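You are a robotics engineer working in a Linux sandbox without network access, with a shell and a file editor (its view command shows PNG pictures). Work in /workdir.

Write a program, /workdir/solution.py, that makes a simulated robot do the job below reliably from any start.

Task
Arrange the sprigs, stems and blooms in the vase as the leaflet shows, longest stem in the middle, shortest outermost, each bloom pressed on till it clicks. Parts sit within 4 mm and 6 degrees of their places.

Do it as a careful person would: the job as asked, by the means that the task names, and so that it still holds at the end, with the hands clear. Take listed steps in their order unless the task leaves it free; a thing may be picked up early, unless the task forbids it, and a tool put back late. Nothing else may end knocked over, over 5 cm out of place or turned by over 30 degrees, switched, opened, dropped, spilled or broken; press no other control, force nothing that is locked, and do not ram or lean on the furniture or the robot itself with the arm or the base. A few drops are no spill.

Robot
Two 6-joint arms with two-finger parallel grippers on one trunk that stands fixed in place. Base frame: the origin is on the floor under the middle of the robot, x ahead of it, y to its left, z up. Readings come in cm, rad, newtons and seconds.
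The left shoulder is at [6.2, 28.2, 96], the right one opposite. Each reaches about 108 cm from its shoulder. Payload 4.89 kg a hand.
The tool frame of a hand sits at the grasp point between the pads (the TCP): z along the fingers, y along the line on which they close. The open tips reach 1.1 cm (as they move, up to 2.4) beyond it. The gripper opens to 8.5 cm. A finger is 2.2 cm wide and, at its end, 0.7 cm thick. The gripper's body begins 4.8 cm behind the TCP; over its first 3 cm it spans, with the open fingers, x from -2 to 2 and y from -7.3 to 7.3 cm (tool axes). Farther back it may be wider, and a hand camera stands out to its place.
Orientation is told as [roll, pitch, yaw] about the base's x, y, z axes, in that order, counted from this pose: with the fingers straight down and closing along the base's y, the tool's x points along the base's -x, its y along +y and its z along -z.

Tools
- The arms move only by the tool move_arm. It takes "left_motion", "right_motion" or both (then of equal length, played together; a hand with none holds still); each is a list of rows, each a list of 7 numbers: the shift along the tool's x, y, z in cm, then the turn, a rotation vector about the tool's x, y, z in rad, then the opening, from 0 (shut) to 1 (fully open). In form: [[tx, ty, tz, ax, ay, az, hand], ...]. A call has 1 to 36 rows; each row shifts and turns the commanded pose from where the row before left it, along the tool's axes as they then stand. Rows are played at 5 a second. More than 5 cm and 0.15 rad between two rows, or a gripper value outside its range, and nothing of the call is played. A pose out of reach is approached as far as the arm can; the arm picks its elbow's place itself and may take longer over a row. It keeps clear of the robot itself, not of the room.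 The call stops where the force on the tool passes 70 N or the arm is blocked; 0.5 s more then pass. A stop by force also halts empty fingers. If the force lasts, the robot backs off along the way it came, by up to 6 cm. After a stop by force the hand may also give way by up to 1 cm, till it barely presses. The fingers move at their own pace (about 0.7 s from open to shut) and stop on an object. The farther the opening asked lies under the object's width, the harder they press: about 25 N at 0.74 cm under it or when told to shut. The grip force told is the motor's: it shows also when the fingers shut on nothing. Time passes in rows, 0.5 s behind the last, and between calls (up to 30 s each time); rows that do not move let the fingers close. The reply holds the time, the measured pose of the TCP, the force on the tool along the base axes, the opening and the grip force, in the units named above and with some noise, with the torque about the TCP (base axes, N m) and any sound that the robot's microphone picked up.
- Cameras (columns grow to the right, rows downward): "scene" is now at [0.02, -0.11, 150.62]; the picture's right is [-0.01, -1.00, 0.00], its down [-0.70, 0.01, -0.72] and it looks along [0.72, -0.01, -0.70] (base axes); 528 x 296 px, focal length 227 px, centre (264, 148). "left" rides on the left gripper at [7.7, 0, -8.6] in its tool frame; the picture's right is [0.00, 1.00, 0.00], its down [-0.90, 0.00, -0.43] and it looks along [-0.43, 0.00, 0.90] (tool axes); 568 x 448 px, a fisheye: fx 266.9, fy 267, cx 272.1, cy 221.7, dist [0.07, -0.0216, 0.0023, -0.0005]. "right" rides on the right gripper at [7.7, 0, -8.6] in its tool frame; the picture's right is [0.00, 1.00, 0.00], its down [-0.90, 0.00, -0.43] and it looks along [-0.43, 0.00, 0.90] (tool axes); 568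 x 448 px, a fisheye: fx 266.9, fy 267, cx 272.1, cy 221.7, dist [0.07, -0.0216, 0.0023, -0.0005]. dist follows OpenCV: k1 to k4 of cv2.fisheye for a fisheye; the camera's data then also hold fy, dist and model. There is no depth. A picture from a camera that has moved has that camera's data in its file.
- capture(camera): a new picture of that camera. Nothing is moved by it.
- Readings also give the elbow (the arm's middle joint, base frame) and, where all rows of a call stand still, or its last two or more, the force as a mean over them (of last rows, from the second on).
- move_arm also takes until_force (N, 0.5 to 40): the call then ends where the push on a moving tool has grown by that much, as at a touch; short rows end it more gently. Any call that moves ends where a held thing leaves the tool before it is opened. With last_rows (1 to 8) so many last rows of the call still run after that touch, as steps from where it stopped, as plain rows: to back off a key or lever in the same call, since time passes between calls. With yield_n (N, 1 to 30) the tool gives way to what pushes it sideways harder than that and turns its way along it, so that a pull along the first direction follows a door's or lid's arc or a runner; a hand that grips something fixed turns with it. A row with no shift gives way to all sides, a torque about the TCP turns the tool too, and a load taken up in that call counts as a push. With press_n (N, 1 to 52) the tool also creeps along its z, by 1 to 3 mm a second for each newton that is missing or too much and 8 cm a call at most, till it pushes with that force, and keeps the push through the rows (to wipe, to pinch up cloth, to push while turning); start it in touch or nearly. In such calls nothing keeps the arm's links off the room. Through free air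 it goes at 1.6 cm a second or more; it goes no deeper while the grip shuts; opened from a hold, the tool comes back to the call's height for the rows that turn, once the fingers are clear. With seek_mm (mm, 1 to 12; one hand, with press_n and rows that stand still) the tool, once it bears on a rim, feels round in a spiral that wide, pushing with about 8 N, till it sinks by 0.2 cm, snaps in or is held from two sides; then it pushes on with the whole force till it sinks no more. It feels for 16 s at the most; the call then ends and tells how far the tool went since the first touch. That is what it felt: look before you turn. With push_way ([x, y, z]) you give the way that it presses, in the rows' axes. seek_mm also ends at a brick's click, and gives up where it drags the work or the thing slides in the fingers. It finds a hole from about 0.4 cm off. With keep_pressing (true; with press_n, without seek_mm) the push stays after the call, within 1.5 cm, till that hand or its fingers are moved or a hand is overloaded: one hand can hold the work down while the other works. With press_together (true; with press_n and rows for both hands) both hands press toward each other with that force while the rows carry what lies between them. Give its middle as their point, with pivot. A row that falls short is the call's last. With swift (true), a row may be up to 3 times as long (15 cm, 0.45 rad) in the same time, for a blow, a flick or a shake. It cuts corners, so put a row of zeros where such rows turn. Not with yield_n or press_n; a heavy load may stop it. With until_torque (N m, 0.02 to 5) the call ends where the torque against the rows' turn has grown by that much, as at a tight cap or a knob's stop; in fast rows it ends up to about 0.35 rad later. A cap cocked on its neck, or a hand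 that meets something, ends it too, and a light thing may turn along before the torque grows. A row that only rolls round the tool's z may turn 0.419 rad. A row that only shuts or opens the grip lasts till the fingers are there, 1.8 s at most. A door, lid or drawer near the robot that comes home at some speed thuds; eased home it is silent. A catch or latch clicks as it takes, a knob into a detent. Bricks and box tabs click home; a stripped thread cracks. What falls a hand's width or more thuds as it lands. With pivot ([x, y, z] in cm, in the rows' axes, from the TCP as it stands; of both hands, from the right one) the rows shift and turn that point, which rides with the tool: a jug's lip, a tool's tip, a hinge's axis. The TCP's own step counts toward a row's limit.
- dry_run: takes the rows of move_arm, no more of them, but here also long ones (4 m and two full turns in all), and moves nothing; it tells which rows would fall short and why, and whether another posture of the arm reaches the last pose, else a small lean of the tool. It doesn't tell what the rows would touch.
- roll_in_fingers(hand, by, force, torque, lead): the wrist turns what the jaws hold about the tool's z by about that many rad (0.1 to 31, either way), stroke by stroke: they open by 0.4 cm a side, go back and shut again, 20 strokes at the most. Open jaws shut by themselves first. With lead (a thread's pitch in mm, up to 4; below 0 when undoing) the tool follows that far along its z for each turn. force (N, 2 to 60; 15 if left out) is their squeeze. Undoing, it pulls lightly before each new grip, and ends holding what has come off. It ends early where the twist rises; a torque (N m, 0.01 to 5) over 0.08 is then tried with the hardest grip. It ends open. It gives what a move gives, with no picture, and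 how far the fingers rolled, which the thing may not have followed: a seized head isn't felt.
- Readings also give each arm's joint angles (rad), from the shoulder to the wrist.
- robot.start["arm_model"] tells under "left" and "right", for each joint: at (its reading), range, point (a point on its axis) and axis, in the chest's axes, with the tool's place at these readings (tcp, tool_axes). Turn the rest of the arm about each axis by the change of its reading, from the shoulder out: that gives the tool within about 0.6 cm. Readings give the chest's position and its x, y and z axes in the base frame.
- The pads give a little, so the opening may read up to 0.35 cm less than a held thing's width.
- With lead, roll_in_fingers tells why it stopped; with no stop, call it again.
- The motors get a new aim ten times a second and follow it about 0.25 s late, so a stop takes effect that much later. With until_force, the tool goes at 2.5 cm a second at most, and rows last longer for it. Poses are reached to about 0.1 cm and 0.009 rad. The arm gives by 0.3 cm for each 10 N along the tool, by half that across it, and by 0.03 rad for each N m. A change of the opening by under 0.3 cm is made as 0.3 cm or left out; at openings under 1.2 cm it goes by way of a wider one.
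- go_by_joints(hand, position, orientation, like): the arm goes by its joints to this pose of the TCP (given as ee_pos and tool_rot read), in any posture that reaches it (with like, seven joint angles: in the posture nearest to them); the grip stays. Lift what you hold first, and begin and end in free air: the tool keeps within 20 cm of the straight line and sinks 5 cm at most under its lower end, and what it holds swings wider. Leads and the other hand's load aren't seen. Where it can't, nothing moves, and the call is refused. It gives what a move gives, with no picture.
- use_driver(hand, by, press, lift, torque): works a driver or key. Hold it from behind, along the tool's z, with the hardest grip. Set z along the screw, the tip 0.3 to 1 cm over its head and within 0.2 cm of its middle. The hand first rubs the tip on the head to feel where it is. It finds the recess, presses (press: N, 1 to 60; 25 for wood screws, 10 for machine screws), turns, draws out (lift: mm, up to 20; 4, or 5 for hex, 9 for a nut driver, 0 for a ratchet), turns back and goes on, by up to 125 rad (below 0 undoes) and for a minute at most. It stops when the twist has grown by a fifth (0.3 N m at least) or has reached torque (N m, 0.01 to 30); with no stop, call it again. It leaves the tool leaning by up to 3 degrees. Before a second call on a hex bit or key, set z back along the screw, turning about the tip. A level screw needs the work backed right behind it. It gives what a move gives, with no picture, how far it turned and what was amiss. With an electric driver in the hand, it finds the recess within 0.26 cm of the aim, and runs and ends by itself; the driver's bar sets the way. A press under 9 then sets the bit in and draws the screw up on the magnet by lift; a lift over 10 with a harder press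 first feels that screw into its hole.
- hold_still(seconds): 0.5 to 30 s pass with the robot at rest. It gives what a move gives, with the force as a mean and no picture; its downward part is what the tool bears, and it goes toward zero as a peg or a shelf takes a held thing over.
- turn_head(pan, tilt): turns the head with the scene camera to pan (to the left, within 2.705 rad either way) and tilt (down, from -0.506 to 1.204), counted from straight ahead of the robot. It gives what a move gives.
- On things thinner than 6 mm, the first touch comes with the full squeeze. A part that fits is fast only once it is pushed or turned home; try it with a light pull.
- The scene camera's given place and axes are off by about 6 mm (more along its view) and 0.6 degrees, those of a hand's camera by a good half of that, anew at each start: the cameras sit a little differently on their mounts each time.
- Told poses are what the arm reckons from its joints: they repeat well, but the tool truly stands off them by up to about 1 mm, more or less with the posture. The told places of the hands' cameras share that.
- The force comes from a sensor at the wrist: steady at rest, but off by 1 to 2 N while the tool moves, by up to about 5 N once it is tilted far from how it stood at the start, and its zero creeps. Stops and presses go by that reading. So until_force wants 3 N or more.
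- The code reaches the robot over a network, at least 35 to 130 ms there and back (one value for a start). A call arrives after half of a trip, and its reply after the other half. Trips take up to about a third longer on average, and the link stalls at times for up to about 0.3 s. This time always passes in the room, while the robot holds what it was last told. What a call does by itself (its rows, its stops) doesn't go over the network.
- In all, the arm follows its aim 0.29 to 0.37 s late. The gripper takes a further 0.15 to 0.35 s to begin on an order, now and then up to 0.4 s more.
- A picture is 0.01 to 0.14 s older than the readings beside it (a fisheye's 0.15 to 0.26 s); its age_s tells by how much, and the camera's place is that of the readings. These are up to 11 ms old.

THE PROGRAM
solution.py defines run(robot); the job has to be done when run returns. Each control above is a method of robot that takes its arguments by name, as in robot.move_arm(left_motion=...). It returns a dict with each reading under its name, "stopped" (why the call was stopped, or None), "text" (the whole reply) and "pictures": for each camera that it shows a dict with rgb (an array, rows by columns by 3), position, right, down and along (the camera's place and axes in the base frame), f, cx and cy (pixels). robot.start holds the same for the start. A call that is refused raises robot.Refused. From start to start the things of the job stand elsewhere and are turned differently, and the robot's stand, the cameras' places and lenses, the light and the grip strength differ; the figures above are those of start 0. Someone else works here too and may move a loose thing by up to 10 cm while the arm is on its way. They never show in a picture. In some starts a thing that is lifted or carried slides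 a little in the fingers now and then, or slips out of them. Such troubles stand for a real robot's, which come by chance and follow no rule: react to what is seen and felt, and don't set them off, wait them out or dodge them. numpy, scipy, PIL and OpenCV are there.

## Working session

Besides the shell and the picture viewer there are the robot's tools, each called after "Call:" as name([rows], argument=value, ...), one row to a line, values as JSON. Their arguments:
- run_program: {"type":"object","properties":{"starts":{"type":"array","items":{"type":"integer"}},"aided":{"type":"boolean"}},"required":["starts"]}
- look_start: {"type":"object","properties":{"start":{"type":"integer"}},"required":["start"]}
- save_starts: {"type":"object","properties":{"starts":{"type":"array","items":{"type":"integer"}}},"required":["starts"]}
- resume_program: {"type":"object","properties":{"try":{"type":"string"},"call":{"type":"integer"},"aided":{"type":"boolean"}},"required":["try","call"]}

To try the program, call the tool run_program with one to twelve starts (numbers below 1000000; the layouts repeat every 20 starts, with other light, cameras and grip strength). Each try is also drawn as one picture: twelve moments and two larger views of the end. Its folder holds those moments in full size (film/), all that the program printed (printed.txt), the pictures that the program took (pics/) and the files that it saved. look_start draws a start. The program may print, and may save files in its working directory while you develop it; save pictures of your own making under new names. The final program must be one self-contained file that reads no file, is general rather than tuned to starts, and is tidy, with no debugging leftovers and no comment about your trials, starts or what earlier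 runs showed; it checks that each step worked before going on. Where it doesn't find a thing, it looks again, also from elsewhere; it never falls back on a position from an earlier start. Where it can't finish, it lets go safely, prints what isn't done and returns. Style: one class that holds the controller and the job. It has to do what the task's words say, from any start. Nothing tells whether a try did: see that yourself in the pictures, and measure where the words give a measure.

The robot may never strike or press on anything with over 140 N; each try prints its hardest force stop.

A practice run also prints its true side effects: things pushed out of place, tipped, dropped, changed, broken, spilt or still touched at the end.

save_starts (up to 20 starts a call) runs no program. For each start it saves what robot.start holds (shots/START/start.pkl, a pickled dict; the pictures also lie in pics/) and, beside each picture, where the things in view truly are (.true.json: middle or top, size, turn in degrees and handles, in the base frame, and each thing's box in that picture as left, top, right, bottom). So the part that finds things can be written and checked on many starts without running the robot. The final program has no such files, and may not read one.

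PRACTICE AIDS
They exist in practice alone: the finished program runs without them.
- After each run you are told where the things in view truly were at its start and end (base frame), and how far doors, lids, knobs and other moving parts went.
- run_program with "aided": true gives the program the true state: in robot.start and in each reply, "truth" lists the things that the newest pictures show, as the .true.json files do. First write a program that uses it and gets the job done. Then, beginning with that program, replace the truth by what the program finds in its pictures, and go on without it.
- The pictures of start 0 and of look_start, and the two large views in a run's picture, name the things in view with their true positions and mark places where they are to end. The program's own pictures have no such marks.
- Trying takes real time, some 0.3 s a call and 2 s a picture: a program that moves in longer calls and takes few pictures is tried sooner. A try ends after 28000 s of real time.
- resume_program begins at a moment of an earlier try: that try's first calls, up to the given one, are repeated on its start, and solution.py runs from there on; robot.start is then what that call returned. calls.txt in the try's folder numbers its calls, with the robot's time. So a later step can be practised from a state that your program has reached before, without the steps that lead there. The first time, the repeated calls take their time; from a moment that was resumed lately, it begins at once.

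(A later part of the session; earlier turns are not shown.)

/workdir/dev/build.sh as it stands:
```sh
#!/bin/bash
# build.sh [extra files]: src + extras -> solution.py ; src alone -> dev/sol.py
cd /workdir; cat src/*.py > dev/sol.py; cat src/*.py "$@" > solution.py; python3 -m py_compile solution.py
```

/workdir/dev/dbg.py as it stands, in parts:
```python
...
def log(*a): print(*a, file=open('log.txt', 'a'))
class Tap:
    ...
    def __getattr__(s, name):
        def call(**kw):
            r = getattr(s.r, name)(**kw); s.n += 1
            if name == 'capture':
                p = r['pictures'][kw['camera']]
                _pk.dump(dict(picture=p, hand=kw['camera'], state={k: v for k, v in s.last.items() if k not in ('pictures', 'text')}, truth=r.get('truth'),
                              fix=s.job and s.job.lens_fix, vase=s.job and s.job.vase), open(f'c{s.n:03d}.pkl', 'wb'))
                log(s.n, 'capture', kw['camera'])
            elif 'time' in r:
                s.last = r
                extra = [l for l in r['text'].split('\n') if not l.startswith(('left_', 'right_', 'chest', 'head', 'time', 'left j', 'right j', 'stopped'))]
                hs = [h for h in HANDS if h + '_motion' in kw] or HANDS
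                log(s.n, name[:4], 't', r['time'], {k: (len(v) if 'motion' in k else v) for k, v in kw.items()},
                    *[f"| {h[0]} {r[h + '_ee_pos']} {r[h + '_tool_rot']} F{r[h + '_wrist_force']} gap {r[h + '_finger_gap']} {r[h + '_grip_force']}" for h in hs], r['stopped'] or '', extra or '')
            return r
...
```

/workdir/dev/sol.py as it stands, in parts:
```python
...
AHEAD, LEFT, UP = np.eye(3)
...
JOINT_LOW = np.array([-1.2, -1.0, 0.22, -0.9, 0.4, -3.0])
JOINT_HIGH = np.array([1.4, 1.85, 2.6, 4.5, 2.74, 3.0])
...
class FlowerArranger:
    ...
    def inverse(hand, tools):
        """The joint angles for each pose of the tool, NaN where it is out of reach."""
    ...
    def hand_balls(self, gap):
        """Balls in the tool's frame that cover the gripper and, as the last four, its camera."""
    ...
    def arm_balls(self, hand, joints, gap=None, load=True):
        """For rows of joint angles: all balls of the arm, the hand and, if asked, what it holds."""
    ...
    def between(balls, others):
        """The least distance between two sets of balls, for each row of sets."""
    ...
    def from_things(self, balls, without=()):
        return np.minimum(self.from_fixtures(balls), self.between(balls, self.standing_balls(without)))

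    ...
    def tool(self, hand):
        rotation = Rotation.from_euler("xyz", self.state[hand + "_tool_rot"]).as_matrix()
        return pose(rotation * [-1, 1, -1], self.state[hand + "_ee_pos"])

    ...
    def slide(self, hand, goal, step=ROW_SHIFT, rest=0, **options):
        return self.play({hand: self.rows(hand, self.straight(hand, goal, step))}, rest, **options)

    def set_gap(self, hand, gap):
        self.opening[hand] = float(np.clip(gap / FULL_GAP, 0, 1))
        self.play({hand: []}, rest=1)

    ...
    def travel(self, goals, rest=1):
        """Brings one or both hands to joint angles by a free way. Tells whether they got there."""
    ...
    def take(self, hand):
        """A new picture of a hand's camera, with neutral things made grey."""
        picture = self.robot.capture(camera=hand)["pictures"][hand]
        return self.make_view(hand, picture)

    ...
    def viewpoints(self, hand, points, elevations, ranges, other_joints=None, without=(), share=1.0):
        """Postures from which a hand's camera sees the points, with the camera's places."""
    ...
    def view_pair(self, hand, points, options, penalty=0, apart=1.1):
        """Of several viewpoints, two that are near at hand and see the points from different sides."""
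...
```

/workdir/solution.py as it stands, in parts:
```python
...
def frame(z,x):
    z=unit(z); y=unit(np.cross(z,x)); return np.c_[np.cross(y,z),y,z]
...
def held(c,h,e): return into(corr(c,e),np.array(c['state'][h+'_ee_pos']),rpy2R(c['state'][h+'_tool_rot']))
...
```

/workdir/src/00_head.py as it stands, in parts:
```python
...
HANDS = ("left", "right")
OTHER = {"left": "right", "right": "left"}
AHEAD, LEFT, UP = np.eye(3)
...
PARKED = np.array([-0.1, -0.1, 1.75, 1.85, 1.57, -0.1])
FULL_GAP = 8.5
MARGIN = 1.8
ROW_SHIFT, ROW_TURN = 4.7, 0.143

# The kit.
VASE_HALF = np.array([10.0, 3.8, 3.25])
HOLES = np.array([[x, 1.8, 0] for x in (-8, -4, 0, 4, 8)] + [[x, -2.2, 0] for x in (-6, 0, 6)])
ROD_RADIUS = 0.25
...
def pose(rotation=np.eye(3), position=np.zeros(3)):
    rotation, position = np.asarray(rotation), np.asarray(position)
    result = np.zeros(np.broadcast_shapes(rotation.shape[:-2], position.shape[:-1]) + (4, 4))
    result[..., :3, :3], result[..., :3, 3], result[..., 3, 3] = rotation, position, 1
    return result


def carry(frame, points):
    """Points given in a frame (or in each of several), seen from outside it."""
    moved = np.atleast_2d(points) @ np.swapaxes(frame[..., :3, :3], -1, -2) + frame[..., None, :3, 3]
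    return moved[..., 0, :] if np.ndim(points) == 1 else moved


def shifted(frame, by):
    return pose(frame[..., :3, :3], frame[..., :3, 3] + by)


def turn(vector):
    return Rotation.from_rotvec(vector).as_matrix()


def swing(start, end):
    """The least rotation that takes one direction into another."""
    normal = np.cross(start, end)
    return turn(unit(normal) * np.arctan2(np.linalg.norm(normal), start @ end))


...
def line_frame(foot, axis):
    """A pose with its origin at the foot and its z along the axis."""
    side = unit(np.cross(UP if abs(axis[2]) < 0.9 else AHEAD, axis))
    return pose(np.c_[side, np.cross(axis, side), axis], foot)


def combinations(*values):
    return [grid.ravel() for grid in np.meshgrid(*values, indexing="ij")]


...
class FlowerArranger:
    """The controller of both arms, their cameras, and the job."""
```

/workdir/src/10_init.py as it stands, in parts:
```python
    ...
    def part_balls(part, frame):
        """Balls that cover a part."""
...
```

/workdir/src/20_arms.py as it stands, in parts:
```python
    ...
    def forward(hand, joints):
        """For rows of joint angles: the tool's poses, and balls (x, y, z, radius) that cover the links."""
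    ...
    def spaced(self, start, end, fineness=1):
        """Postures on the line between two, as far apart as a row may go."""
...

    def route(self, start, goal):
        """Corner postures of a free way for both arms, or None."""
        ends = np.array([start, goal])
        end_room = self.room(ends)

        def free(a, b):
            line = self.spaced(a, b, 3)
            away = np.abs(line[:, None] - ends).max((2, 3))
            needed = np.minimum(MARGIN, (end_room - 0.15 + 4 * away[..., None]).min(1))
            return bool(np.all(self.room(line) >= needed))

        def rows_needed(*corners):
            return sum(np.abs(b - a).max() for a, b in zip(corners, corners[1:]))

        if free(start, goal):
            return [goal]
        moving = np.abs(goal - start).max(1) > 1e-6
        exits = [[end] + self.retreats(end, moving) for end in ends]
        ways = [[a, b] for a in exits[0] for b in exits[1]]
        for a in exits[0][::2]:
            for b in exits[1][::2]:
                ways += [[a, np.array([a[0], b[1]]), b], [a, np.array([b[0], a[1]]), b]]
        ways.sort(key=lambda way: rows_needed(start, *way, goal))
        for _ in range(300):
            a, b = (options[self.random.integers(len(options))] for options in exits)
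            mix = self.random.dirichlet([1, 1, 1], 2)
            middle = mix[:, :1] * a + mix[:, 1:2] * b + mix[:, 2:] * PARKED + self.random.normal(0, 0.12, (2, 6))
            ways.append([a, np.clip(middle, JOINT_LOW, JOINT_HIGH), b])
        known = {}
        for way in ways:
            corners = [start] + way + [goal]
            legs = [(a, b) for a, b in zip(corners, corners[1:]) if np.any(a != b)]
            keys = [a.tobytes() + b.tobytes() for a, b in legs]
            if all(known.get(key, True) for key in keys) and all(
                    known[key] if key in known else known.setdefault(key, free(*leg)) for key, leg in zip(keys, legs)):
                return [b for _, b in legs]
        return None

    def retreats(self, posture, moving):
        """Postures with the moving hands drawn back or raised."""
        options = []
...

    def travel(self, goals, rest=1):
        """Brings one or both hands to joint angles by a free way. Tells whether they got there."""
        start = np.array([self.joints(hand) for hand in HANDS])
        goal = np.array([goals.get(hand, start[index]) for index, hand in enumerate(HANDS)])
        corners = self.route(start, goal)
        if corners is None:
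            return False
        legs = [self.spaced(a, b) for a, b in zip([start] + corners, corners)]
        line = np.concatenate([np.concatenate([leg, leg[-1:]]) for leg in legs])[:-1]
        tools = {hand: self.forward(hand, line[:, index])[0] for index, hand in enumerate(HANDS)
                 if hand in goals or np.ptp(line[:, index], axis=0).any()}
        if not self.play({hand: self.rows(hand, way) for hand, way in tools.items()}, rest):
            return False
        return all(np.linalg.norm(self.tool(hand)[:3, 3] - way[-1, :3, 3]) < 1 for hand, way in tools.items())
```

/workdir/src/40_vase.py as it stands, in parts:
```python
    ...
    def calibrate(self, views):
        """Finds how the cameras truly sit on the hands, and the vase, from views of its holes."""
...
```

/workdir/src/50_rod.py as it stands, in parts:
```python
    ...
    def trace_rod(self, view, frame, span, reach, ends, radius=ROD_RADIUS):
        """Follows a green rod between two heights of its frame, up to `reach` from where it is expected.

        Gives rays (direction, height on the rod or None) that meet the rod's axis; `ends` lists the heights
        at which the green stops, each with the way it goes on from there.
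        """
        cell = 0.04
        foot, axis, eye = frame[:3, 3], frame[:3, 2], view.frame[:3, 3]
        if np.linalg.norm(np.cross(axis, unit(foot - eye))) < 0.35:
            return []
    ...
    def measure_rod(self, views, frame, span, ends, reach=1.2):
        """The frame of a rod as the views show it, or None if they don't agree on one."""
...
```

View /workdir/start0/pics/000_scene.png

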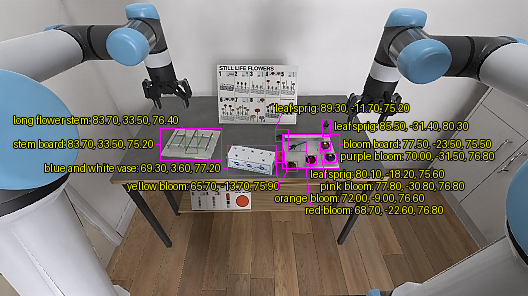

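```bash
cd /workdir; cat dev/lst.py; python3 dev/lst.py | head -150; ls runs runs/006_start0; cat runs/005_start0/calls.txt | head -40
```

```text
import json,sys
for s in range(20):
    T={}
    for c in ['scene','left','right']:
        for t in json.load(open(f'shots/{s}/pics/000_{c}.true.json'))['things']:
            T[(t['name'],tuple(t['centre']))]=t
    print('---',s)
    for k,t in sorted(T.items()):
        if 'stem' in k[0] and 'board' not in k[0] and t['tilt']==90 and len(sys.argv)<2: 
            print('   st',t['name'][:3],t['centre'],t['yaw'],end='');continue
        print('\n',t['name'],t['centre'],t['size'] if 'board' in k[0] or 'vase' in k[0] else '',t['yaw'],t['tilt'],end='')
    print()
--- 0

 bloom board [77.5, -23.5, 75.5] [24.0, 22.0, 3.1] -90.0 0
 blue and white vase [69.3, 3.6, 77.2] [20.0, 7.6, 6.5] -105.0 0
 leaf sprig [80.1, -18.2, 75.6]  -145.0 84
 leaf sprig [85.5, -31.4, 80.3]  -130.0 3
 leaf sprig [89.3, -11.7, 75.2]  142.0 84   st lon [83.7, 33.5, 76.4] -97.0   st med [82.7, 24.5, 76.4] -97.0   st med [84.8, 42.4, 76.4] -97.0
 orange bloom [72.0, -9.0, 76.6]  27.0 120
 pink bloom [77.8, -30.8, 76.8]  124.0 0
 purple bloom [70.0, -31.5, 76.8]  -180.0 0
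 red bloom [68.7, -22.6, 76.8]  4.0 0   st sho [83.2, 29.0, 76.4] -97.0   st sho [84.3, 37.9, 76.4] -97.0
 stem board [83.7, 33.5, 75.2] [24.0, 20.0, 2.5] -97.0 0
 yellow bloom [65.7, -13.7, 75.9]  -6.0 0
--- 1

 bloom board [87.6, -17.5, 75.5] [24.0, 22.0, 3.1] -94.0 0
 blue and white vase [85.8, 9.7, 77.2] [20.0, 7.6, 6.5] -39.0 0
 leaf sprig [95.1, -25.9, 80.3]  -134.0 3
 leaf sprig [95.2, -18.1, 80.4]  -159.0 4
 leaf sprig [99.1, -4.6, 75.2]  7.0 84   st lon [94.9, 42.7, 76.4] -74.0   st med [92.5, 51.3, 76.4] -74.0   st med [97.4, 34.0, 76.4] -74.0
 orange bloom [87.4, -13.5, 76.8]  176.0 0
 pink bloom [86.9, -21.5, 76.8]  176.0 0
 purple bloom [83.5, -28.3, 76.8]  -172.0 0
 red bloom [75.3, -15.5, 75.5]  73.0 51   st sho [93.7, 47.0, 76.4] -74.0   st sho [96.2, 38.3, 76.4] -74.0
 yellow bloom [78.0, -6.0, 76.8]  -148.0 0
--- 2

 bloom board [81.5, -18.0, 75.5] [24.0, 22.0, 3.1] -91.0 0
 blue and white vase [81.2, 8.7, 77.2] [20.0, 7.6, 6.5] 54.0 0
 leaf sprig [88.0, -26.2, 77.2]  110.0 104
 leaf sprig [89.1, -18.2, 80.4]  -156.0 3
 leaf sprig [96.5, 5.8, 75.2]  128.0 84   st lon [87.1, 40.6, 76.4] -101.0   st med [85.5, 31.7, 76.4] -101.0   st med [88.8, 49.4, 76.4] -101.0
 orange bloom [81.1, -14.0, 76.8]  179.0 0
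 pink bloom [80.9, -22.0, 76.8]  179.0 0
 purple bloom [72.7, -23.8, 76.8]  66.0 0
 red bloom [81.7, -6.6, 76.8]  166.0 0   st sho [86.3, 36.2, 76.4] -101.0   st sho [88.0, 45.0, 76.4] -101.0
 stem board [87.1, 40.6, 75.2] [24.0, 20.0, 2.5] -101.0 0
 yellow bloom [72.9, -12.3, 76.8]  23.0 0
--- 3

 bloom board [82.5, -18.5, 75.5] [24.0, 22.0, 3.1] -90.0 0
 blue and white vase [85.3, 10.5, 77.2] [20.0, 7.6, 6.5] 39.0 0
 leaf sprig [88.5, -14.3, 77.7]  -77.0 101
 leaf sprig [90.5, -26.4, 80.3]  -130.0 3
 leaf sprig [94.9, -10.8, 75.2]  -79.0 84   st lon [91.0, 37.0, 76.4] -89.0   st med [90.9, 46.0, 76.4] -89.0   st med [91.1, 28.0, 76.4] -89.0
 orange bloom [82.0, -14.5, 76.8]  -180.0 0
 pink bloom [83.6, -26.1, 76.8]  -84.0 0
 purple bloom [72.7, -29.4, 76.8]  -137.0 0
 red bloom [72.6, -17.9, 76.8]  -146.0 0   st sho [91.0, 32.5, 76.4] -89.0   st sho [91.0, 41.5, 76.4] -89.0
 yellow bloom [73.9, -7.8, 76.8]  -142.0 0
--- 4

 bloom board [82.5, -18.5, 75.5] [24.0, 22.0, 3.1] -90.0 0
 blue and white vase [79.0, 0.3, 77.2] [20.0, 7.6, 6.5] 7.0 0
 leaf sprig [90.1, -18.6, 80.4]  -155.0 4
 leaf sprig [90.5, -26.4, 80.3]  -130.0 3
 leaf sprig [94.2, 0.1, 75.2]  80.0 84   st lon [88.9, 43.0, 76.4] -92.0   st med [88.5, 34.0, 76.4] -92.0   st med [89.3, 52.0, 76.4] -92.0
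 orange bloom [82.8, -11.4, 76.8]  -106.0 0
 pink bloom [82.0, -22.5, 76.8]  180.0 0
 purple bloom [72.3, -31.9, 75.9]  -112.0 0
 red bloom [72.7, -19.8, 76.8]  69.0 0   st sho [88.7, 38.5, 76.4] -92.0   st sho [89.1, 47.5, 76.4] -92.0
 yellow bloom [75.0, -10.5, 76.8]  180.0 0
--- 5

 bloom board [77.5, -23.5, 75.5] [24.0, 22.0, 3.1] -90.0 0
 blue and white vase [74.3, 1.0, 77.2] [20.0, 7.6, 6.5] -165.0 0
 leaf sprig [78.0, -25.5, 75.6]  72.0 84
 leaf sprig [85.5, -31.4, 80.3]  -130.0 3
 leaf sprig [90.5, -12.7, 75.2]  94.0 84   st lon [84.7, 33.6, 76.4] -102.0   st med [82.9, 24.8, 76.4] -102.0   st med [86.5, 42.4, 76.4] -102.0
 orange bloom [76.3, -12.9, 76.4]  30.0 51
 pink bloom [77.0, -27.5, 76.8]  180.0 0
 purple bloom [68.5, -36.1, 75.9]  126.0 0
 red bloom [68.3, -23.0, 76.4]  173.0 51   st sho [83.8, 29.2, 76.4] -102.0   st sho [85.6, 38.0, 76.4] -102.0
 yellow bloom [65.3, -14.7, 75.6]  -143.0 50
--- 6

 bloom board [77.5, -23.5, 75.5] [24.0, 22.0, 3.1] -90.0 0
 blue and white vase [81.2, 3.2, 77.2] [20.0, 7.6, 6.5] 9.0 0
 leaf sprig [85.1, -23.6, 80.4]  -155.0 4
 leaf sprig [85.5, -31.4, 80.3]  -130.0 3
 leaf sprig [85.8, -11.9, 75.8]  -25.0 77   st lon [82.7, 38.2, 76.4] -81.0   st med [81.3, 47.1, 76.4] -81.0   st med [84.1, 29.3, 76.4] -81.0
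 orange bloom [77.0, -19.5, 76.8]  180.0 0
 pink bloom [77.0, -27.5, 76.8]  180.0 0
 purple bloom [67.8, -36.9, 75.9]  -19.0 0
 red bloom [77.8, -11.0, 75.9]  -120.0 0   st sho [82.0, 42.6, 76.4] -81.0   st sho [83.4, 33.7, 76.4] -81.0
 yellow bloom [69.8, -19.6, 76.8]  -1.0 0
--- 7

 bloom board [78.5, -24.0, 75.5] [24.0, 22.0, 3.1] -87.0 0
 blue and white vase [78.7, 7.2, 77.2] [20.0, 7.6, 6.5] 137.0 0
 leaf sprig [79.1, -9.1, 75.6]  132.0 89
 leaf sprig [86.1, -23.6, 80.4]  -152.0 4
 leaf sprig [86.9, -31.4, 80.3]  -127.0 3   st lon [82.9, 40.0, 76.4] -106.0   st med [80.4, 31.3, 76.4] -106.0   st med [85.4, 48.6, 76.4] -106.0
 orange bloom [77.8, -20.0, 76.8]  -177.0 0
 pink bloom [78.2, -28.0, 76.8]  -177.0 0
 purple bloom [70.3, -33.6, 76.8]  -81.0 0
 red bloom [67.9, -23.7, 76.8]  -2.0 0   st sho [81.7, 35.6, 76.4] -106.0   st sho [84.2, 44.3, 76.4] -106.0
 yellow bloom [67.6, -15.5, 76.8]  142.0 0
--- 8

 blue and white vase [82.4, 11.3, 77.2] [20.0, 7.6, 6.5] -8.0 0
 leaf sprig [90.2, -18.0, 80.4]  -152.0 4
 leaf sprig [91.1, -25.8, 80.3]  -127.0 3
 leaf sprig [92.8, -2.9, 75.2]  110.0 84   st lon [89.6, 35.3, 76.4] -82.0   st med [88.3, 44.2, 76.4] -82.0   st med [90.9, 26.3, 76.4] -82.0
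 orange bloom [71.6, -28.9, 75.9]  31.0 0
 pink bloom [82.4, -22.4, 76.8]  -177.0 0
 purple bloom [82.6, -30.0, 76.8]  -48.0 0
 red bloom [75.2, -18.8, 76.8]  -177.0 0   st sho [88.9, 39.7, 76.4] -82.0   st sho [90.2, 30.8, 76.4] -82.0
 stem board [89.6, 35.3, 75.2] [24.0, 20.0, 2.5] -82.0 0
 yellow bloom [79.6, -5.5, 75.9]  79.0 0
--- 9

 bloom board [75.2, -24.5, 75.5] [24.0, 22.0, 3.1] -86.0 0
 blue and white vase [77.6, 4.1, 77.2] [20.0, 7.6, 6.5] -105.0 0
 leaf sprig [79.1, -12.5, 75.6]  94.0 89
 leaf sprig [82.8, -24.1, 80.4]  -151.0 4
 leaf sprig [83.7, -31.8, 80.3]  -126.0 3   st lon [77.2, 34.1, 76.4] -80.0   st med [75.6, 43.0, 76.4] -80.0   st med [78.8, 25.2, 76.4] -80.0
 orange bloom [74.5, -20.6, 76.8]  -176.0 0
 pink bloom [75.0, -28.5, 76.8]  -176.0 0
 purple bloom [68.7, -35.9, 76.8]  -127.0 0
 red bloom [65.3, -26.8, 76.8]  86.0 0   st sho [76.4, 38.5, 76.4] -80.0   st sho [78.0, 29.7, 76.4] -80.0
 yellow bloom [69.5, -13.6, 76.8]  -170.0 0
--- 10

 bloom board [76.5, -13.9, 75.5] [24.0, 22.0, 3.1] -91.0 0
 blue and white vase [72.3, 13.9, 77.2] [20.0, 7.6, 6.5] -154.0 0
 leaf sprig [78.1, -7.8, 75.6]  -130.0 84
 leaf sprig [84.3, -22.0, 80.3]  -131.0 3
 leaf sprig [89.4, 8.7, 75.2]  80.0 84   st lon [78.9, 47.7, 76.4] -99.0   st med [77.5, 38.8, 76.4] -99.0   st med [80.3, 56.6, 76.4] -99.0
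 orange bloom [77.5, 0.8, 75.5]  -23.0 51
 pink bloom [76.7, -20.4, 76.8]  -173.0 0
 purple bloom [67.3, -25.6, 76.8]  -8.0 0
 red bloom [66.3, -15.0, 76.8]  -78.0 0   st sho [78.2, 43.2, 76.4] -99.0   st sho [79.6, 52.1, 76.4] -99.0
 stem board [78.9, 47.7, 75.2] [24.0, 20.0, 2.5] -99.0 0
 yellow bloom [68.8, -7.5, 76.8]  92.0 0
--- 11

 bloom board [82.5, -18.5, 75.5] [24.0, 22.0, 3.1] -90.0 0
 blue and white vase [77.1, 12.2, 77.2] [20.0, 7.6, 6.5] 62.0 0
 leaf sprig [90.1, -18.6, 80.4]  -155.0 4
 leaf sprig [91.3, -25.9, 80.3]  -9.0 0
 leaf sprig [93.7, -3.1, 75.2]  13.0 84   st lon [90.7, 40.6, 76.4] -117.0   st med [86.7, 32.6, 76.4] -117.0   st med [94.7, 48.7, 76.4] -117.0
 orange bloom [82.0, -14.5, 76.8]  180.0 0
 pink bloom [83.5, -26.0, 76.8]  -129.0 0
 purple bloom [74.6, -29.9, 76.8]  99.0 0
 red bloom [71.6, -19.2, 76.8]  157.0 0   st sho [88.7, 36.6, 76.4] -117.0   st sho [92.7, 44.7, 76.4] -117.0
 stem board [90.7, 40.6, 75.2] [24.0, 20.0, 2.5] -117.0 0
 yellow bloom [75.6, -6.8, 76.8]  -156.0 0
--- 12

runs:
002_start1
003_start0
004_start12
005_start0
005_start12
005_start6
006_start0

runs/006_start0:
calls.txt
est.pkl
film
film.png
in.pkl
left0.pkl
left1.pkl
left2.pkl
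left3.pkl
log.txt
o0.pkl
o1.pkl
own.pkl
pics
printed.txt
right0.pkl
right1.pkl
right2.pkl
right3.pkl
solution.py
1 1.3 s move_arm
2 3.5 s move_arm
3 4.8 s move_arm
4 4.8 s capture
5 7.0 s move_arm
6 7.0 s capture
7 8.4 s move_arm
8 11.7 s move_arm
9 14.5 s move_arm
10 14.5 s capture
11 16.7 s move_arm
12 16.7 s capture
13 21.3 s move_arm
14 22.6 s move_arm
15 22.7 s capture
16 22.8 s capture
17 24.9 s move_arm
18 26.8 s move_arm
19 28.0 s move_arm
20 31.3 s move_arm
21 35.0 s move_arm
22 38.0 s move_arm
23 40.3 s move_arm
24 40.4 s capture
25 44.0 s move_arm
26 44.0 s capture
27 44.1 s capture
```

```bash
cd /workdir; cat > src/70_plan.py <<'EOF'

    # ---------------------------------------------------------------- planning grips

    @staticmethod
    def width(part):
        return 4.82 if part.kind == "bloom" else 2 * ROD_RADIUS

    def grips(self, part):
        """Ways to hold a part, as its poses in the tool's frame, and how awkward each is."""
        slants = np.radians(np.arange(-120, 121, 15))
        if part.kind == "bloom":
            height, slant, depth = combinations([2.75], slants, (0.4, 1.2))
            cost = 0.8 * np.abs(slant) + 0.3 * depth
        elif part.kind == "sprig":
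            height, slant, depth = combinations((1.3, 2.2, 3.2, 4.0, 4.6, 5.2), slants, (1.2, 1.9))
            cost = 0.5 * depth
        else:
            middle = part.length / 2
            height, slant, depth = combinations((middle - 2, middle + 2, part.length - 2.6, part.length - 1.8), slants, (1.4,))
            cost = 0.5 * np.abs(slant)
        axes = turn(np.outer(slant, LEFT)) * [-1, 1, -1]
        grips = pose(axes, depth[:, None] * UP - height[:, None] * axes[:, :, 2])
        balls = np.array([self.part_balls(part, grip) for grip in grips])
        free = self.between(balls, self.hand_balls(self.width(part))) > -0.12
        return grips[free], cost[free]

    @staticmethod
    def around(frame, grips, count=24):
        """The tool's poses on a part, for each grip and each turn about the part's axis."""
        turns = pose(turn(np.outer(np.arange(count) * 2 * np.pi / count, UP)))
        return frame @ turns @ np.linalg.inv(grips)[:, None]

    def stage_costs(self, hand, part, stages):
        """What it costs to pass through stages (tool poses, finger gap, least clearance, clearance wished)."""
        shape = stages[0][0].shape[:-2]
        joints = [self.inverse(hand, tools) for tools, *_ in stages]
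        steady = np.abs(np.array(joints) - joints[0]).max((0, 2)) < 1.0
        cost = np.where(steady, 0.3 * np.abs(joints[0] - PARKED) @ [0, 0, 0, 1, 1, 0.5], np.inf)
        for (_, gap, least, wished), angles in zip(stages, joints):
            live = np.isfinite(cost)
            if live.any():
                balls = self.arm_balls(hand, angles[live], gap, load=False)
                room = self.from_things(balls, [part])
                far = np.minimum(self.from_things(balls[:, :14], [part]), self.from_things(balls[:, -14:], [part]))
                stretch = np.maximum(0.55 - angles[live, 2], 0)
                cost[live] += np.where((room > least) & (far > 0.8), 2 * np.maximum(wished - room, 0) + stretch, np.inf)
        return cost.reshape(shape)

    @staticmethod
    def backed(tools, by):
        return shifted(tools, -by * tools[..., :3, 2])

    def pick_costs(self, hand, part, grips):
        tools = self.around(part.frame, grips)
        closed, opened = self.width(part), self.width(part) + JAW_PLAY
        return tools, self.stage_costs(hand, part, [
            (tools, closed, 0.08, 0.3), (tools, opened, 0.08, 0.5), (self.backed(tools, 2.5), opened, 0.2, 0.6),
            (self.backed(tools, APPROACH), opened, 0.6, 1.0), (shifted(tools, 2 * UP), closed, 0.1, 0.3),
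            (shifted(tools, LIFT * UP), closed, 0.3, 0.5)])

    def put_costs(self, hand, part, grips):
        tools = self.around(part.goal, grips)
        closed, opened = self.width(part), self.width(part) + JAW_PLAY / 2
        rises = np.linspace(0, part.stroke + HOVER, 4)
        return tools, self.stage_costs(hand, part, [(shifted(tools, rise * UP), closed, 0.15, 0.6) for rise in rises] + [
            (self.backed(tools, back), opened, 0.1, 0.6) for back in (0, 2.5, APPROACH)])

    def meetings(self, part, giving, takings):
        """The taker's poses in the giver's frame for each of its grips, and how far the hands keep apart."""
        relative = self.around(giving, takings, 12)
        closed, opened = self.hand_balls(self.width(part)), self.hand_balls(self.width(part) + JAW_PLAY)
        flat = relative.reshape(-1, 4, 4)
        room = np.full(len(flat), np.inf)
        for taker, back, giver in ((opened, 0, opened), (opened, 2.5, closed), (opened, APPROACH, closed),
                                   (closed, 0, opened - [0, 0, 2.5, 0]), (closed, 0, opened - [0, 0, APPROACH, 0])):
            live = room > 0.3
            places = carry(self.backed(flat[live], back), taker[:, :3])
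            balls = np.concatenate([places, np.broadcast_to(taker[:, 3:], places.shape[:2] + (1,))], -1)
            room[live] = np.minimum(room[live], self.between(balls, giver))
        return relative, room.reshape(relative.shape[:2])

    def meeting_place(self, giver, part, relative, costs):
        """Postures for both hands (giver first) in which the taker stands at one of the relative poses."""
        count = 6000
        places = self.random.uniform([58, -15, self.table + 16], [80, 25, self.table + 36], (count, 3))
        tools = pose(Rotation.random(count, random_state=self.random).as_matrix(), places)
        giving = self.inverse(giver, tools)
        usable = np.isfinite(giving[:, 0]) & np.isfinite(self.inverse(giver, self.backed(tools, APPROACH))[:, 0])
        tools, giving = tools[usable], giving[usable]
        takers = tools[:, None] @ relative
        taking, waiting = (self.inverse(OTHER[giver], poses).reshape(len(tools), -1, 6)
                           for poses in (takers, self.backed(takers, APPROACH)))
        ease = [0.3 * np.abs(joints - PARKED) @ [0, 0, 0.5, 1, 1, 0.5] for joints in (giving[:, None], taking)]
        total = costs + sum(ease) + 0.2 * np.abs(giving - self.joints(giver)).max(1)[:, None]
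        total[~(np.abs(taking - waiting).max(-1) < 1)] = np.inf
        for index in np.argsort(total, axis=None)[:300]:
            row, column = np.unravel_index(index, total.shape)
            if not np.isfinite(total[row, column]):
                break
            arms = [self.arm_balls(giver, giving[row]), self.arm_balls(OTHER[giver], waiting[row, column], FULL_GAP / 3)]
            if (min(self.from_things(arm)[0] for arm in arms) > 2 * MARGIN
                    and min(self.between(arm[:, :14], other)[0] for arm, other in (arms, arms[::-1])) > 2 * MARGIN):
                return giving[row], column
        return None
EOF
python3 - <<'EOF'
import re
s=open('/workdir/src/00_head.py').read()
s=s.replace("ROW_SHIFT, ROW_TURN = 4.7, 0.143\n","ROW_SHIFT, ROW_TURN = 4.7, 0.143\nJAW_PLAY, APPROACH, LIFT, HOVER = 1.4, 5.5, 5.0, 1.2\n")
open('/workdir/src/00_head.py','w').write(s)
EOF
cat > dev/t_phys.py <<'EOF'

def from_truth(job, truth):
    for t in truth:
        c = np.array(t['centre'], float); R = turn(np.radians(t['yaw']) * UP); n = t['name']
        if 'vase' in n: job.vase = pose(R, c + 3.28 * UP); job.table = 74.0
        elif n == 'stem board':
            job.boards['stem'] = [(pose(R, [c[0], c[1], 74.45]), np.array([12, 10, .45]))] + [(pose(R, np.r_[c[:2], 75.25] + R[:, 1] * s), np.array([11.5, .45, 1.25])) for s in (-4, 4)]
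        elif n == 'bloom board':
            job.boards['bloom'] = [(pose(R, [c[0], c[1], 74.45]), np.array([12, 11, .45])), (pose(R, np.r_[c[:2], 75.55] + R[:, 1] * 8), np.array([11.5, 1.5, 1.55]))]
            job.far_limit = c[0] + 19
        elif 'stem' in n:
            L = {'sho': 11.3, 'med': 14.3, 'lon': 17.3}[n[:3]]
            job.parts.append(SimpleNamespace(kind='stem', name=n, length=L, frame=line_frame(c - R[:, 1] * L / 2, R[:, 1]), stroke=5.0))
        elif 'bloom' in n:
            a = turn(R[:, 0] * np.radians(t['tilt'])) @ UP
            job.parts.append(SimpleNamespace(kind='bloom', name=n, length=3.8, frame=line_frame(c - a * 1.9, a), stroke=1.0))
        elif 'sprig' in n:
            a = turn(R[:, 0] * np.radians(t['tilt'])) @ UP
            job.parts.append(SimpleNamespace(kind='sprig', name=n, length=10.9, frame=line_frame(c - a * 5.45, a), stroke=4.0))

def do_calibrate(job):
    views = []
    pts = carry(job.vase, HOLES)
    for hand in HANDS:
        joints, eyes, seen = job.viewpoints(hand, pts, (45, 60, 80), (15, 22), share=1.0)
        chosen = []
        for k in range(4):
            cost = 0.5 * np.abs(joints - job.joints(hand)).max(1)
            for c in chosen: cost = cost + 3 * np.maximum(1 - np.linalg.norm(eyes - eyes[c], axis=1) / 14, 0) + np.maximum(1 - abs(joints[:, 5] - joints[c, 5]), 0)
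            c = cost.argmin(); chosen.append(c)
            if job.travel({hand: joints[c]}, rest=2): views.append(job.take(hand))
            else: log('travel failed')
        job.travel({hand: PARKED})
    ok = job.calibrate(views)
    log('calibrated', ok, job.vase[:3, 3], np.degrees(np.arctan2(job.vase[1, 0], job.vase[0, 0])))

def do_pick(job, hand, part, grips, extra):
    tools, cost = job.pick_costs(hand, part, grips)
    cost = cost + extra[:, None]
    g, a = np.unravel_index(cost.argmin(), cost.shape)
    log('pick cost', cost[g, a], grips[g][:3, 3], grips[g][:3, 2])
    T = tools[g, a]
    job.opening[hand] = (job.width(part) + JAW_PLAY) / FULL_GAP
    assert job.travel({hand: job.inverse(hand, job.backed(T, APPROACH))[0]})
    job.slide(hand, T, 1.5, rest=1)
    job.set_gap(hand, 0)
    part.in_hand = np.linalg.inv(job.tool(hand)) @ part.frame; part.frame = None; job.held[hand] = part
    job.slide(hand, shifted(T, LIFT * UP), 1.5)

def do_handover(job, giver, part):
    taker = OTHER[giver]
    grips, gc = job.grips(part)
    pc = job.put_costs(taker, part, grips)[1].min(1) + gc
    ok = np.isfinite(pc); grips, pc = grips[ok], pc[ok]
    rel, room = job.meetings(part, part.in_hand, grips)
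    cost = np.where(room > 0.3, pc[:, None] + 2 * np.maximum(1 - room, 0), np.inf).ravel()
    best = np.argsort(cost)[:40]; best = best[np.isfinite(cost[best])]
    rel = rel.reshape(-1, 4, 4)[best]
    joints, k = job.meeting_place(giver, part, rel, cost[best])
    log('meet', joints, cost[best][k], grips[best[k] // 12][:3, 2], grips[best[k] // 12][:3, 3])
    assert job.travel({giver: joints})
    T = job.tool(giver) @ rel[k]
    job.opening[taker] = (job.width(part) + JAW_PLAY) / FULL_GAP
    job.set_gap(taker, job.width(part) + JAW_PLAY)
    assert job.travel({taker: job.inverse(taker, job.backed(T, APPROACH))[0]})
    job.slide(taker, T, 1.5, rest=1)
    job.set_gap(taker, 0)
    part.in_hand = np.linalg.inv(job.tool(taker)) @ job.tool(giver) @ part.in_hand
    job.set_gap(giver, job.width(part) + JAW_PLAY)
    job.held[giver], job.held[taker] = None, part
    job.slide(giver, job.backed(job.tool(giver), APPROACH), 1.5)
    assert job.travel({giver: PARKED})

def do_hover(job, hand, part):
    tools, cost = job.put_costs(hand, part, part.in_hand[None])
    T = tools[0, cost[0].argmin()]
    log('put cost', cost.min())
    assert job.travel({hand: job.inverse(hand, shifted(T, (part.stroke + HOVER) * UP))[0]}, rest=2)

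def do_measure(job, hand, part, span, ends):
    other = OTHER[hand]
    F = job.tool(hand) @ part.in_hand
    pts = carry(F, np.outer(np.linspace(span[0] - .3, span[1], 6), UP))
    views = []
    for j in job.view_pair(other, pts, job.viewpoints(other, pts, (5, 20, 35), (11, 15, 20), share=0.8)):
        if job.travel({other: j}, rest=2): views.append(job.take(other))
    F = job.tool(hand) @ part.in_hand
    M = job.measure_rod(views, F, span, ends)
    log('measured', None if M is None else (M[:3, 3], M[:3, 2]), 'expected', F[:3, 3], F[:3, 2])
    if M is not None: part.in_hand = np.linalg.inv(job.tool(hand)) @ M

def save(job, name):
    _pk.dump({k: v for k, v in job.__dict__.items() if k not in ('robot', 'state')} | {'lenses': None}, open(name, 'wb'))
EOF
cat > dev/t1.py <<'EOF'

def run(robot):
    tap = Tap(robot); job = tap.job = FlowerArranger(tap)
    from_truth(job, robot.start['truth'])
    do_calibrate(job)
    part = min((p for p in job.parts if p.name.startswith('short')), key=lambda p: p.frame[1, 3])
    part.goal = pose(np.eye(3), carry(job.vase, HOLES[2]) - part.stroke * UP)
    grips, gc = job.grips(part)
    h = -(grips[:, :3, 3] * grips[:, :3, 2]).sum(1)
    do_pick(job, 'left', part, grips, np.where(h < 5, 0, 9.0))
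    do_handover(job, 'left', part)
    do_hover(job, 'right', part)
    do_measure(job, 'right', part, (0.2, 7.0), [(0, 1)])
    F = job.tool('right') @ part.in_hand
    G = pose(swing(F[:3, 2], UP) @ F[:3, :3], carry(job.vase, HOLES[2]) + 0.5 * UP)
    job.slide('right', G @ np.linalg.inv(part.in_hand), 1.0, rest=3)
    save(job, 'job.pkl'); log('SAVED')
    job.take('left')
    T = job.tool('right')
    for k in range(1, 18):
        ok = job.slide('right', shifted(T, -0.4 * k * UP), 0.2, rest=3, until_force=12)
        log('depth', 0.4 * k - .5, 'foot', (job.tool('right') @ part.in_hand)[:3, 3], job.state['right_moment'])
        if not ok: break
    job.take('left')
    job.set_gap('right', 1.5)
    job.slide('right', job.backed(job.tool('right'), 6), 1.5)
    job.take('left')
    log(tap.r.capture(camera='scene').get('truth'))
EOF
cat > dev/mock.py <<'EOF'
# kinematic stand-in for the robot: no physics, no pictures
import pickle, numpy as np, json, sys
from scipy.spatial.transform import Rotation
def truth_of(s):
    T={}
    for c in ['scene','left','right']:
        for t in json.load(open(f'/workdir/shots/{s%20}/pics/000_{c}.true.json'))['things']: T[(t['name'],tuple(t['centre']))]=t
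    return list(T.values())
class Mock:
    Refused=RuntimeError
    def __init__(s, n, cls):
        s.start=pickle.load(open(f'/workdir/shots/{n%20}/start.pkl','rb')); s.start['truth']=truth_of(n); s.cls=cls
        s.state={k:v for k,v in s.start.items() if k not in('pictures','truth')}; s.rows=0
    def move_arm(s, **kw):
        st=dict(s.state); n=0
        for h in ('left','right'):
            if h+'_motion' not in kw: continue
            R=Rotation.from_euler('xyz',st[h+'_tool_rot']).as_matrix()*[-1,1,-1]; p=np.array(st[h+'_ee_pos'],float)
            rows=kw[h+'_motion']; assert 1<=len(rows)<=36; n=len(rows)
            for r in rows:
                assert np.linalg.norm(r[:3])<=5 and np.linalg.norm(r[3:6])<=.15,r
                p=p+R@r[:3]; R=R@Rotation.from_rotvec(r[3:6]).as_matrix()
            T=np.eye(4);T[:3,:3]=R;T[:3,3]=p
            q=s.cls.inverse(h,T)[0]
            if not np.isfinite(q[0]): print('MOCK: unreachable',h,p); q=np.delete(st[h+'_joint angles'],2)
            st[h+'_ee_pos']=p.tolist(); st[h+'_tool_rot']=Rotation.from_matrix(R*[-1,1,-1]).as_euler('xyz').tolist()
            st[h+'_joint angles']=np.insert(q,2,0).tolist(); st[h+'_finger_gap']=max(rows[-1][6]*8.5,0.5)
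        st['time']=round(st['time']+n/5+.6,1); st['stopped']=None; st['text']=''; s.state=st
        return st
    def capture(s, camera): return dict(pictures={camera:s.start['pictures'][camera]})
EOF
dev/build.sh dev/dbg.py dev/t_phys.py dev/t1.py; mkdir -p /tmp/m; cd /tmp/m; rm -f *; cat > /tmp/rm.py <<'EOF'
import sys,time; sys.path[:0]=['/workdir','/workdir/dev']
import solution, mock
solution.FlowerArranger.calibrate=lambda s,v:True
solution.FlowerArranger.measure_rod=lambda *a,**k:None
t=time.time()
try: solution.run(mock.Mock(int(sys.argv[1]),solution.FlowerArranger))
finally: print(time.time()-t)
EOF
python3 /tmp/rm.py 0; cut -c1-150 log.txt | head -60
```

```text
3.0177206993103027
1 move t 2.2 {'left_motion': 8} | l [70.28658845630515, 6.805775615279893, 92.10835794125386] [-0.25287835199596187, -0.11433733479908748, -0.55331787
2 capture left
3 move t 5.0 {'left_motion': 11} | l [65.63470120990297, 2.5844474962703674, 95.41754337470573] [0.001005517695848862, -0.7899989155766498, 0.26258709
4 capture left
5 move t 8.0 {'left_motion': 12} | l [70.05998219823285, 5.731941929303428, 92.37040535134467] [0.0016607297190327497, 0.17086614098936392, 1.30955955
6 capture left
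7 move t 11.2 {'left_motion': 13} | l [67.81366536429348, 10.118382615191736, 87.82125143072352] [0.7162746058333089, -0.3652067615428254, 2.479215824
8 capture left
9 move t 16.0 {'left_motion': 21} | l [56.535335338170455, 33.583798128265066, 113.45522782738408] [0.01944244303071148, -0.19906688229768443, -0.0020
10 move t 18.8 {'right_motion': 11} | r [68.55725766893562, 0.526283595926694, 92.14532056964099] [0.2551312177395379, -0.11524878914067038, 0.0305655
11 capture right
12 move t 21.4 {'right_motion': 10} | r [72.00073159685971, 3.09369484189304, 86.04288870732225] [-0.2536711557216723, -0.11500279099329691, -0.815011
13 capture right
14 move t 24.6 {'right_motion': 13} | r [72.39445037090842, -3.057830240764547, 90.22459975339578] [-0.5493314927194648, 0.2972689459950746, -2.271599
15 capture right
16 move t 26.6 {'right_motion': 7} | r [64.61790123994052, -7.693320890470805, 89.91283837570582] [-0.7846216104352226, -0.003381854309034704, -2.8757
17 capture right
18 move t 31.8 {'right_motion': 23} | r [56.535335338170476, -33.58379812826506, 113.45522782738415] [-0.019442443030711416, -0.19906688229768466, 0.0
calibrated True [69.3   3.6  80.48] -105.00000000000001
pick cost 0.152035741894078 [3.65 0.   1.4 ] [-1. -0. -0.]
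19 move t 34.4 {'left_motion': 10} | l [81.21490769671738, 29.243738686810293, 83.30000000000001] [-3.400058012914542e-16, 4.440892098500626e-16, -0.1
20 move t 36.0 {'left_motion': 5} | l [81.2149076967173, 29.243738686810296, 77.8] [-2.1510571102112408e-16, 2.220446049250313e-16, -0.122173047639602
21 move t 36.8 {'left_motion': 1} | l [81.2149076967173, 29.243738686810296, 77.8] [-2.0122792321330962e-16, 2.220446049250313e-16, -0.122173047639602
22 move t 38.2 {'left_motion': 4} | l [81.2149076967173, 29.243738686810296, 82.80000000000001] [-2.1510571102112408e-16, 2.220446049250313e-16, -0.12
meet [ 0.24  0.2   1.85  2.35  1.23 -1.01] 0.0328716428485933 [-0. -0. -1.] [ 0.   0.  10.1]
23 move t 40.8 {'left_motion': 10} | l [58.678560128893494, 7.155650770178111, 100.83806769209504] [0.08853411902784947, -0.44512703370909557, -1.3187
24 move t 41.6 {'right_motion': 1} | r [56.535335338170476, -33.58379812826506, 113.45522782738415] [-0.019442443030711416, -0.19906688229768443, 0.00
25 move t 44.2 {'right_motion': 10} | r [61.63804853511635, -3.839684386150438, 104.7247800783462] [1.1241423754623607, -0.07988759706121829, 0.290257
26 move t 45.8 {'right_motion': 5} | r [60.400034573046185, 0.9675177020352976, 102.35663111490207] [1.1241423754623614, -0.07988759706121829, 0.29025
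27 move t 46.6 {'right_motion': 1} | r [60.400034573046185, 0.9675177020352976, 102.35663111490207] [1.1241423754623614, -0.07988759706121829, 0.29025
28 move t 47.4 {'left_motion': 1} | l [58.678560128893494, 7.155650770178111, 100.83806769209504] [0.08853411902784947, -0.44512703370909534, -1.31874
29 move t 48.8 {'left_motion': 4} | l [57.61933199497425, 9.318706774454428, 105.78268339836366] [0.08853411902784936, -0.4451270337090951, -1.3187402
30 move t 51.6 {'left_motion': 11} | l [56.53533533817049, 33.583798128265066, 113.45522782738415] [0.019442443030711423, -0.19906688229768443, -0.002
put cost 0.03287164284859311
31 move t 55.0 {'right_motion': 14} | r [71.03866648732038, 3.134125718815462, 91.78] [1.6653345369377348e-16, 0.0, 0.5235987755982989] F[0.0, 0.0, 0.
32 move t 58.6 {'left_motion': 15, 'right_motion': 15} | l [77.93225870587052, 7.1165339149174915, 86.43050455738472] [-0.9583717635716453, -0.0021848
33 capture left
measured None expected [71.04  3.13 81.68] [-0. -0.  1.]
34 move t 60.0 {'right_motion': 4} | r [71.03866648732034, 3.1341257188154397, 91.08000000000001] [2.7755575615628914e-16, 0.0, 0.5235987755982987] F[
SAVED
35 capture left
36 move t 61.8 {'right_motion': 6, 'until_force': 12} | r [71.03866648732034, 3.134125718815469, 90.68] [1.6653345369377348e-16, 0.0, 0.52359877559829
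depth -0.09999999999999998 foot [71.04  3.13 80.58] [0.0, 0.0, 0.0]
37 move t 63.4 {'right_motion': 5, 'until_force': 12} | r [71.03866648732034, 3.134125718815453, 90.28000000000002] [1.6653345369377348e-16, 0.0, 0.52
depth 0.30000000000000004 foot [71.04  3.13 80.18] [0.0, 0.0, 0.0]
38 move t 65.2 {'right_motion': 6, 'until_force': 12} | r [71.03866648732034, 3.1341257188154503, 89.88000000000001] [1.6653345369377348e-16, 0.0, 0.5
depth 0.7000000000000002 foot [71.04  3.13 79.78] [0.0, 0.0, 0.0]
39 move t 66.8 {'right_motion': 5, 'until_force': 12} | r [71.03866648732034, 3.1341257188154574, 89.48000000000002] [1.6653345369377348e-16, 0.0, 0.5
depth 1.1 foot [71.04  3.13 79.38] [0.0, 0.0, 0.0]
40 move t 68.6 {'right_motion': 6, 'until_force': 12} | r [71.03866648732036, 3.1341257188154583, 89.08000000000001] [1.6653345369377348e-16, 0.0, 0.5
depth 1.5 foot [71.04  3.13 78.98] [0.0, 0.0, 0.0]
41 move t 70.4 {'right_motion': 6, 'until_force': 12} | r [71.03866648732036, 3.1341257188154583, 88.68] [1.6653345369377348e-16, 0.0, 0.5235987755982
depth 1.9000000000000004 foot [71.04  3.13 78.58] [0.0, 0.0, 0.0]
42 move t 72.0 {'right_motion': 5, 'until_force': 12} | r [71.03866648732036, 3.1341257188154583, 88.28000000000002] [1.6653345369377348e-16, 0.0, 0.5
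depth 2.3000000000000003 foot [71.04  3.13 78.18] [0.0, 0.0, 0.0]
43 move t 73.8 {'right_motion': 6, 'until_force': 12} | r [71.03866648732036, 3.1341257188154583, 87.88000000000001] [1.6653345369377348e-16, 0.0, 0.5
depth 2.7 foot [71.04  3.13 77.78] [0.0, 0.0, 0.0]
44 move t 75.4 {'right_motion': 5, 'until_force': 12} | r [71.03866648732036, 3.1341257188154583, 87.48000000000002] [1.6653345369377348e-16, 0.0, 0.5
depth 3.1 foot [71.04  3.13 77.38] [0.0, 0.0, 0.0]
45 move t 77.2 {'right_motion': 6, 'until_force': 12} | r [71.03866648732036, 3.134125718815452, 87.08000000000001] [1.6653345369377348e-16, 0.0, 0.52
```

```bash
cd /workdir; python3 - <<'EOF'
s=open('src/20_arms.py').read()
a=s.index("    def route(self, start, goal):"); b=s.index("    def travel(")
new='''    def route(self, start, goal):
        """Corner postures of a free way for both arms, or None. An arm that is at its goal stays there."""
        ends = np.array([start, goal])
        end_room = self.room(ends)
        moving = np.abs(goal - start).max(1) > 1e-6

        def free_part(a, b):
            line = self.spaced(a, b, 3)
            away = np.abs(line[:, None] - ends).max((2, 3))
            needed = np.minimum(MARGIN, (end_room - 0.15 + 4 * away[..., None]).min(1))
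            fine = np.all(self.room(line) >= needed, axis=1)
            return line if fine.all() else line[:fine.argmin()]

        def free(a, b):
            line = free_part(a, b)
            return len(line) > 0 and np.allclose(line[-1], b)

        if free(start, goal):
            return [goal]
        trees = [[[end]] + [[end, step] for step in self.retreats(end, moving) if free(end, step)] for end in ends]
        joined = sorted(((a, b) for a in trees[0] for b in trees[1]),
                        key=lambda pair: np.abs(np.diff(pair[0] + pair[1][::-1], axis=0)).max((1, 2)).sum())
        way = next((a + b[::-1] for a, b in joined if free(a[-1], b[-1])), None)
        for attempt in range(400):
            if way:
                break
            mix = self.random.dirichlet([0.6, 0.6, 0.6], 2)
            aim = mix[:, :1] * start + mix[:, 1:2] * goal + mix[:, 2:] * PARKED + self.random.normal(0, 0.25, (2, 6))
            aim = np.where(moving[:, None], np.clip(aim, JOINT_LOW + 0.1, JOINT_HIGH - 0.1), start)
            grown = {}
            for side in (attempt % 2, 1 - attempt % 2):
                branch = min(trees[side], key=lambda way: np.abs(way[-1] - aim).sum())
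                line = free_part(branch[-1], aim)
                if len(line) < 2:
                    break
                grown[side] = branch + [line[-1]]
                trees[side].append(grown[side])
                if len(grown) == 2 and np.allclose(line[-1], aim):
                    way = grown[0] + grown[1][-2::-1]
                aim = line[-1]
        if not way:
            return None
        corners, at = [], 0
        while at < len(way) - 1:
            at = next(later for later in range(len(way) - 1, at, -1) if later == at + 1 or free(way[at], way[later]))
            corners.append(way[at])
        return corners

    def retreats(self, posture, moving):
        """Postures with the moving hands drawn back or raised."""
        options = []
        for back, rise in ((0, 7), (6, 0), (5, 9), (12, 3), (9, 17), (20, 10)):
            option = posture.copy()
            for index in np.flatnonzero(moving):
                tool = self.backed(self.forward(HANDS[index], posture[index])[0][0], back)
                tries = self.inverse(HANDS[index], shifted(tool, rise * UP - np.outer((0, 3, 6, 10), AHEAD)))
                option[index] = next((joints for joints in tries if np.isfinite(joints[0])), option[index])
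            if np.any(option != posture):
                options.append(option)
        return options

'''
s=s[:a]+new+s[b:]
s=s.replace("""        tools = {hand: self.forward(hand, line[:, index])[0] for index, hand in enumerate(HANDS)
                 if hand in goals or np.ptp(line[:, index], axis=0).any()}""","""        tools = {hand: self.forward(hand, line[:, index])[0] for index, hand in enumerate(HANDS) if hand in goals}""")
open('src/20_arms.py','w').write(s)
s=open('dev/dbg.py').read()
s=s.replace("""f"| {h[0]} {r[h + '_ee_pos']} {r[h + '_tool_rot']} F""","""f"| {h[0]} {np.round(r[h + '_ee_pos'], 2).tolist()} {np.round(r[h + '_tool_rot'], 3).tolist()} F""")
open('dev/dbg.py','w').write(s)
EOF
dev/build.sh dev/dbg.py dev/t_phys.py dev/t1.py; cd /tmp/m; rm -f *; python3 /tmp/rm.py 0; cut -c1-150 log.txt | sed -n 30,42p
```

```text
7.472720623016357
27 move t 46.6 {'right_motion': 1} | r [60.4, 0.97, 102.36] [1.124, -0.08, 0.29] F[0.0, 0.0, 0.0] gap 0.5 0.0  ['']
28 move t 47.4 {'left_motion': 1} | l [58.68, 7.16, 100.84] [0.089, -0.445, -1.319] F[0.0, 0.0, 0.0] gap 1.9 0.0  ['']
29 move t 48.8 {'left_motion': 4} | l [57.62, 9.32, 105.78] [0.089, -0.445, -1.319] F[0.0, 0.0, 0.0] gap 1.9 0.0  ['']
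30 move t 51.6 {'left_motion': 11} | l [56.54, 33.58, 113.46] [0.019, -0.199, -0.002] F[0.0, 0.0, 0.0] gap 1.9 0.0  ['']
put cost 0.03287164284859311
31 move t 55.0 {'right_motion': 14} | r [71.04, 3.13, 91.78] [0.0, 0.0, 0.524] F[0.0, 0.0, 0.0] gap 0.5 0.0  ['']
measured None expected [71.04  3.13 81.68] [-0.  0.  1.]
32 move t 56.4 {'right_motion': 4} | r [71.04, 3.13, 91.08] [0.0, 0.0, 0.524] F[0.0, 0.0, 0.0] gap 0.5 0.0  ['']
SAVED
33 capture left
34 move t 58.2 {'right_motion': 6, 'until_force': 12} | r [71.04, 3.13, 90.68] [0.0, 0.0, 0.524] F[0.0, 0.0, 0.0] gap 0.5 0.0  ['']
depth -0.09999999999999998 foot [71.04  3.13 80.58] [0.0, 0.0, 0.0]
35 move t 59.8 {'right_motion': 5, 'until_force': 12} | r [71.04, 3.13, 90.28] [0.0, 0.0, 0.524] F[0.0, 0.0, 0.0] gap 0.5 0.0  ['']
```

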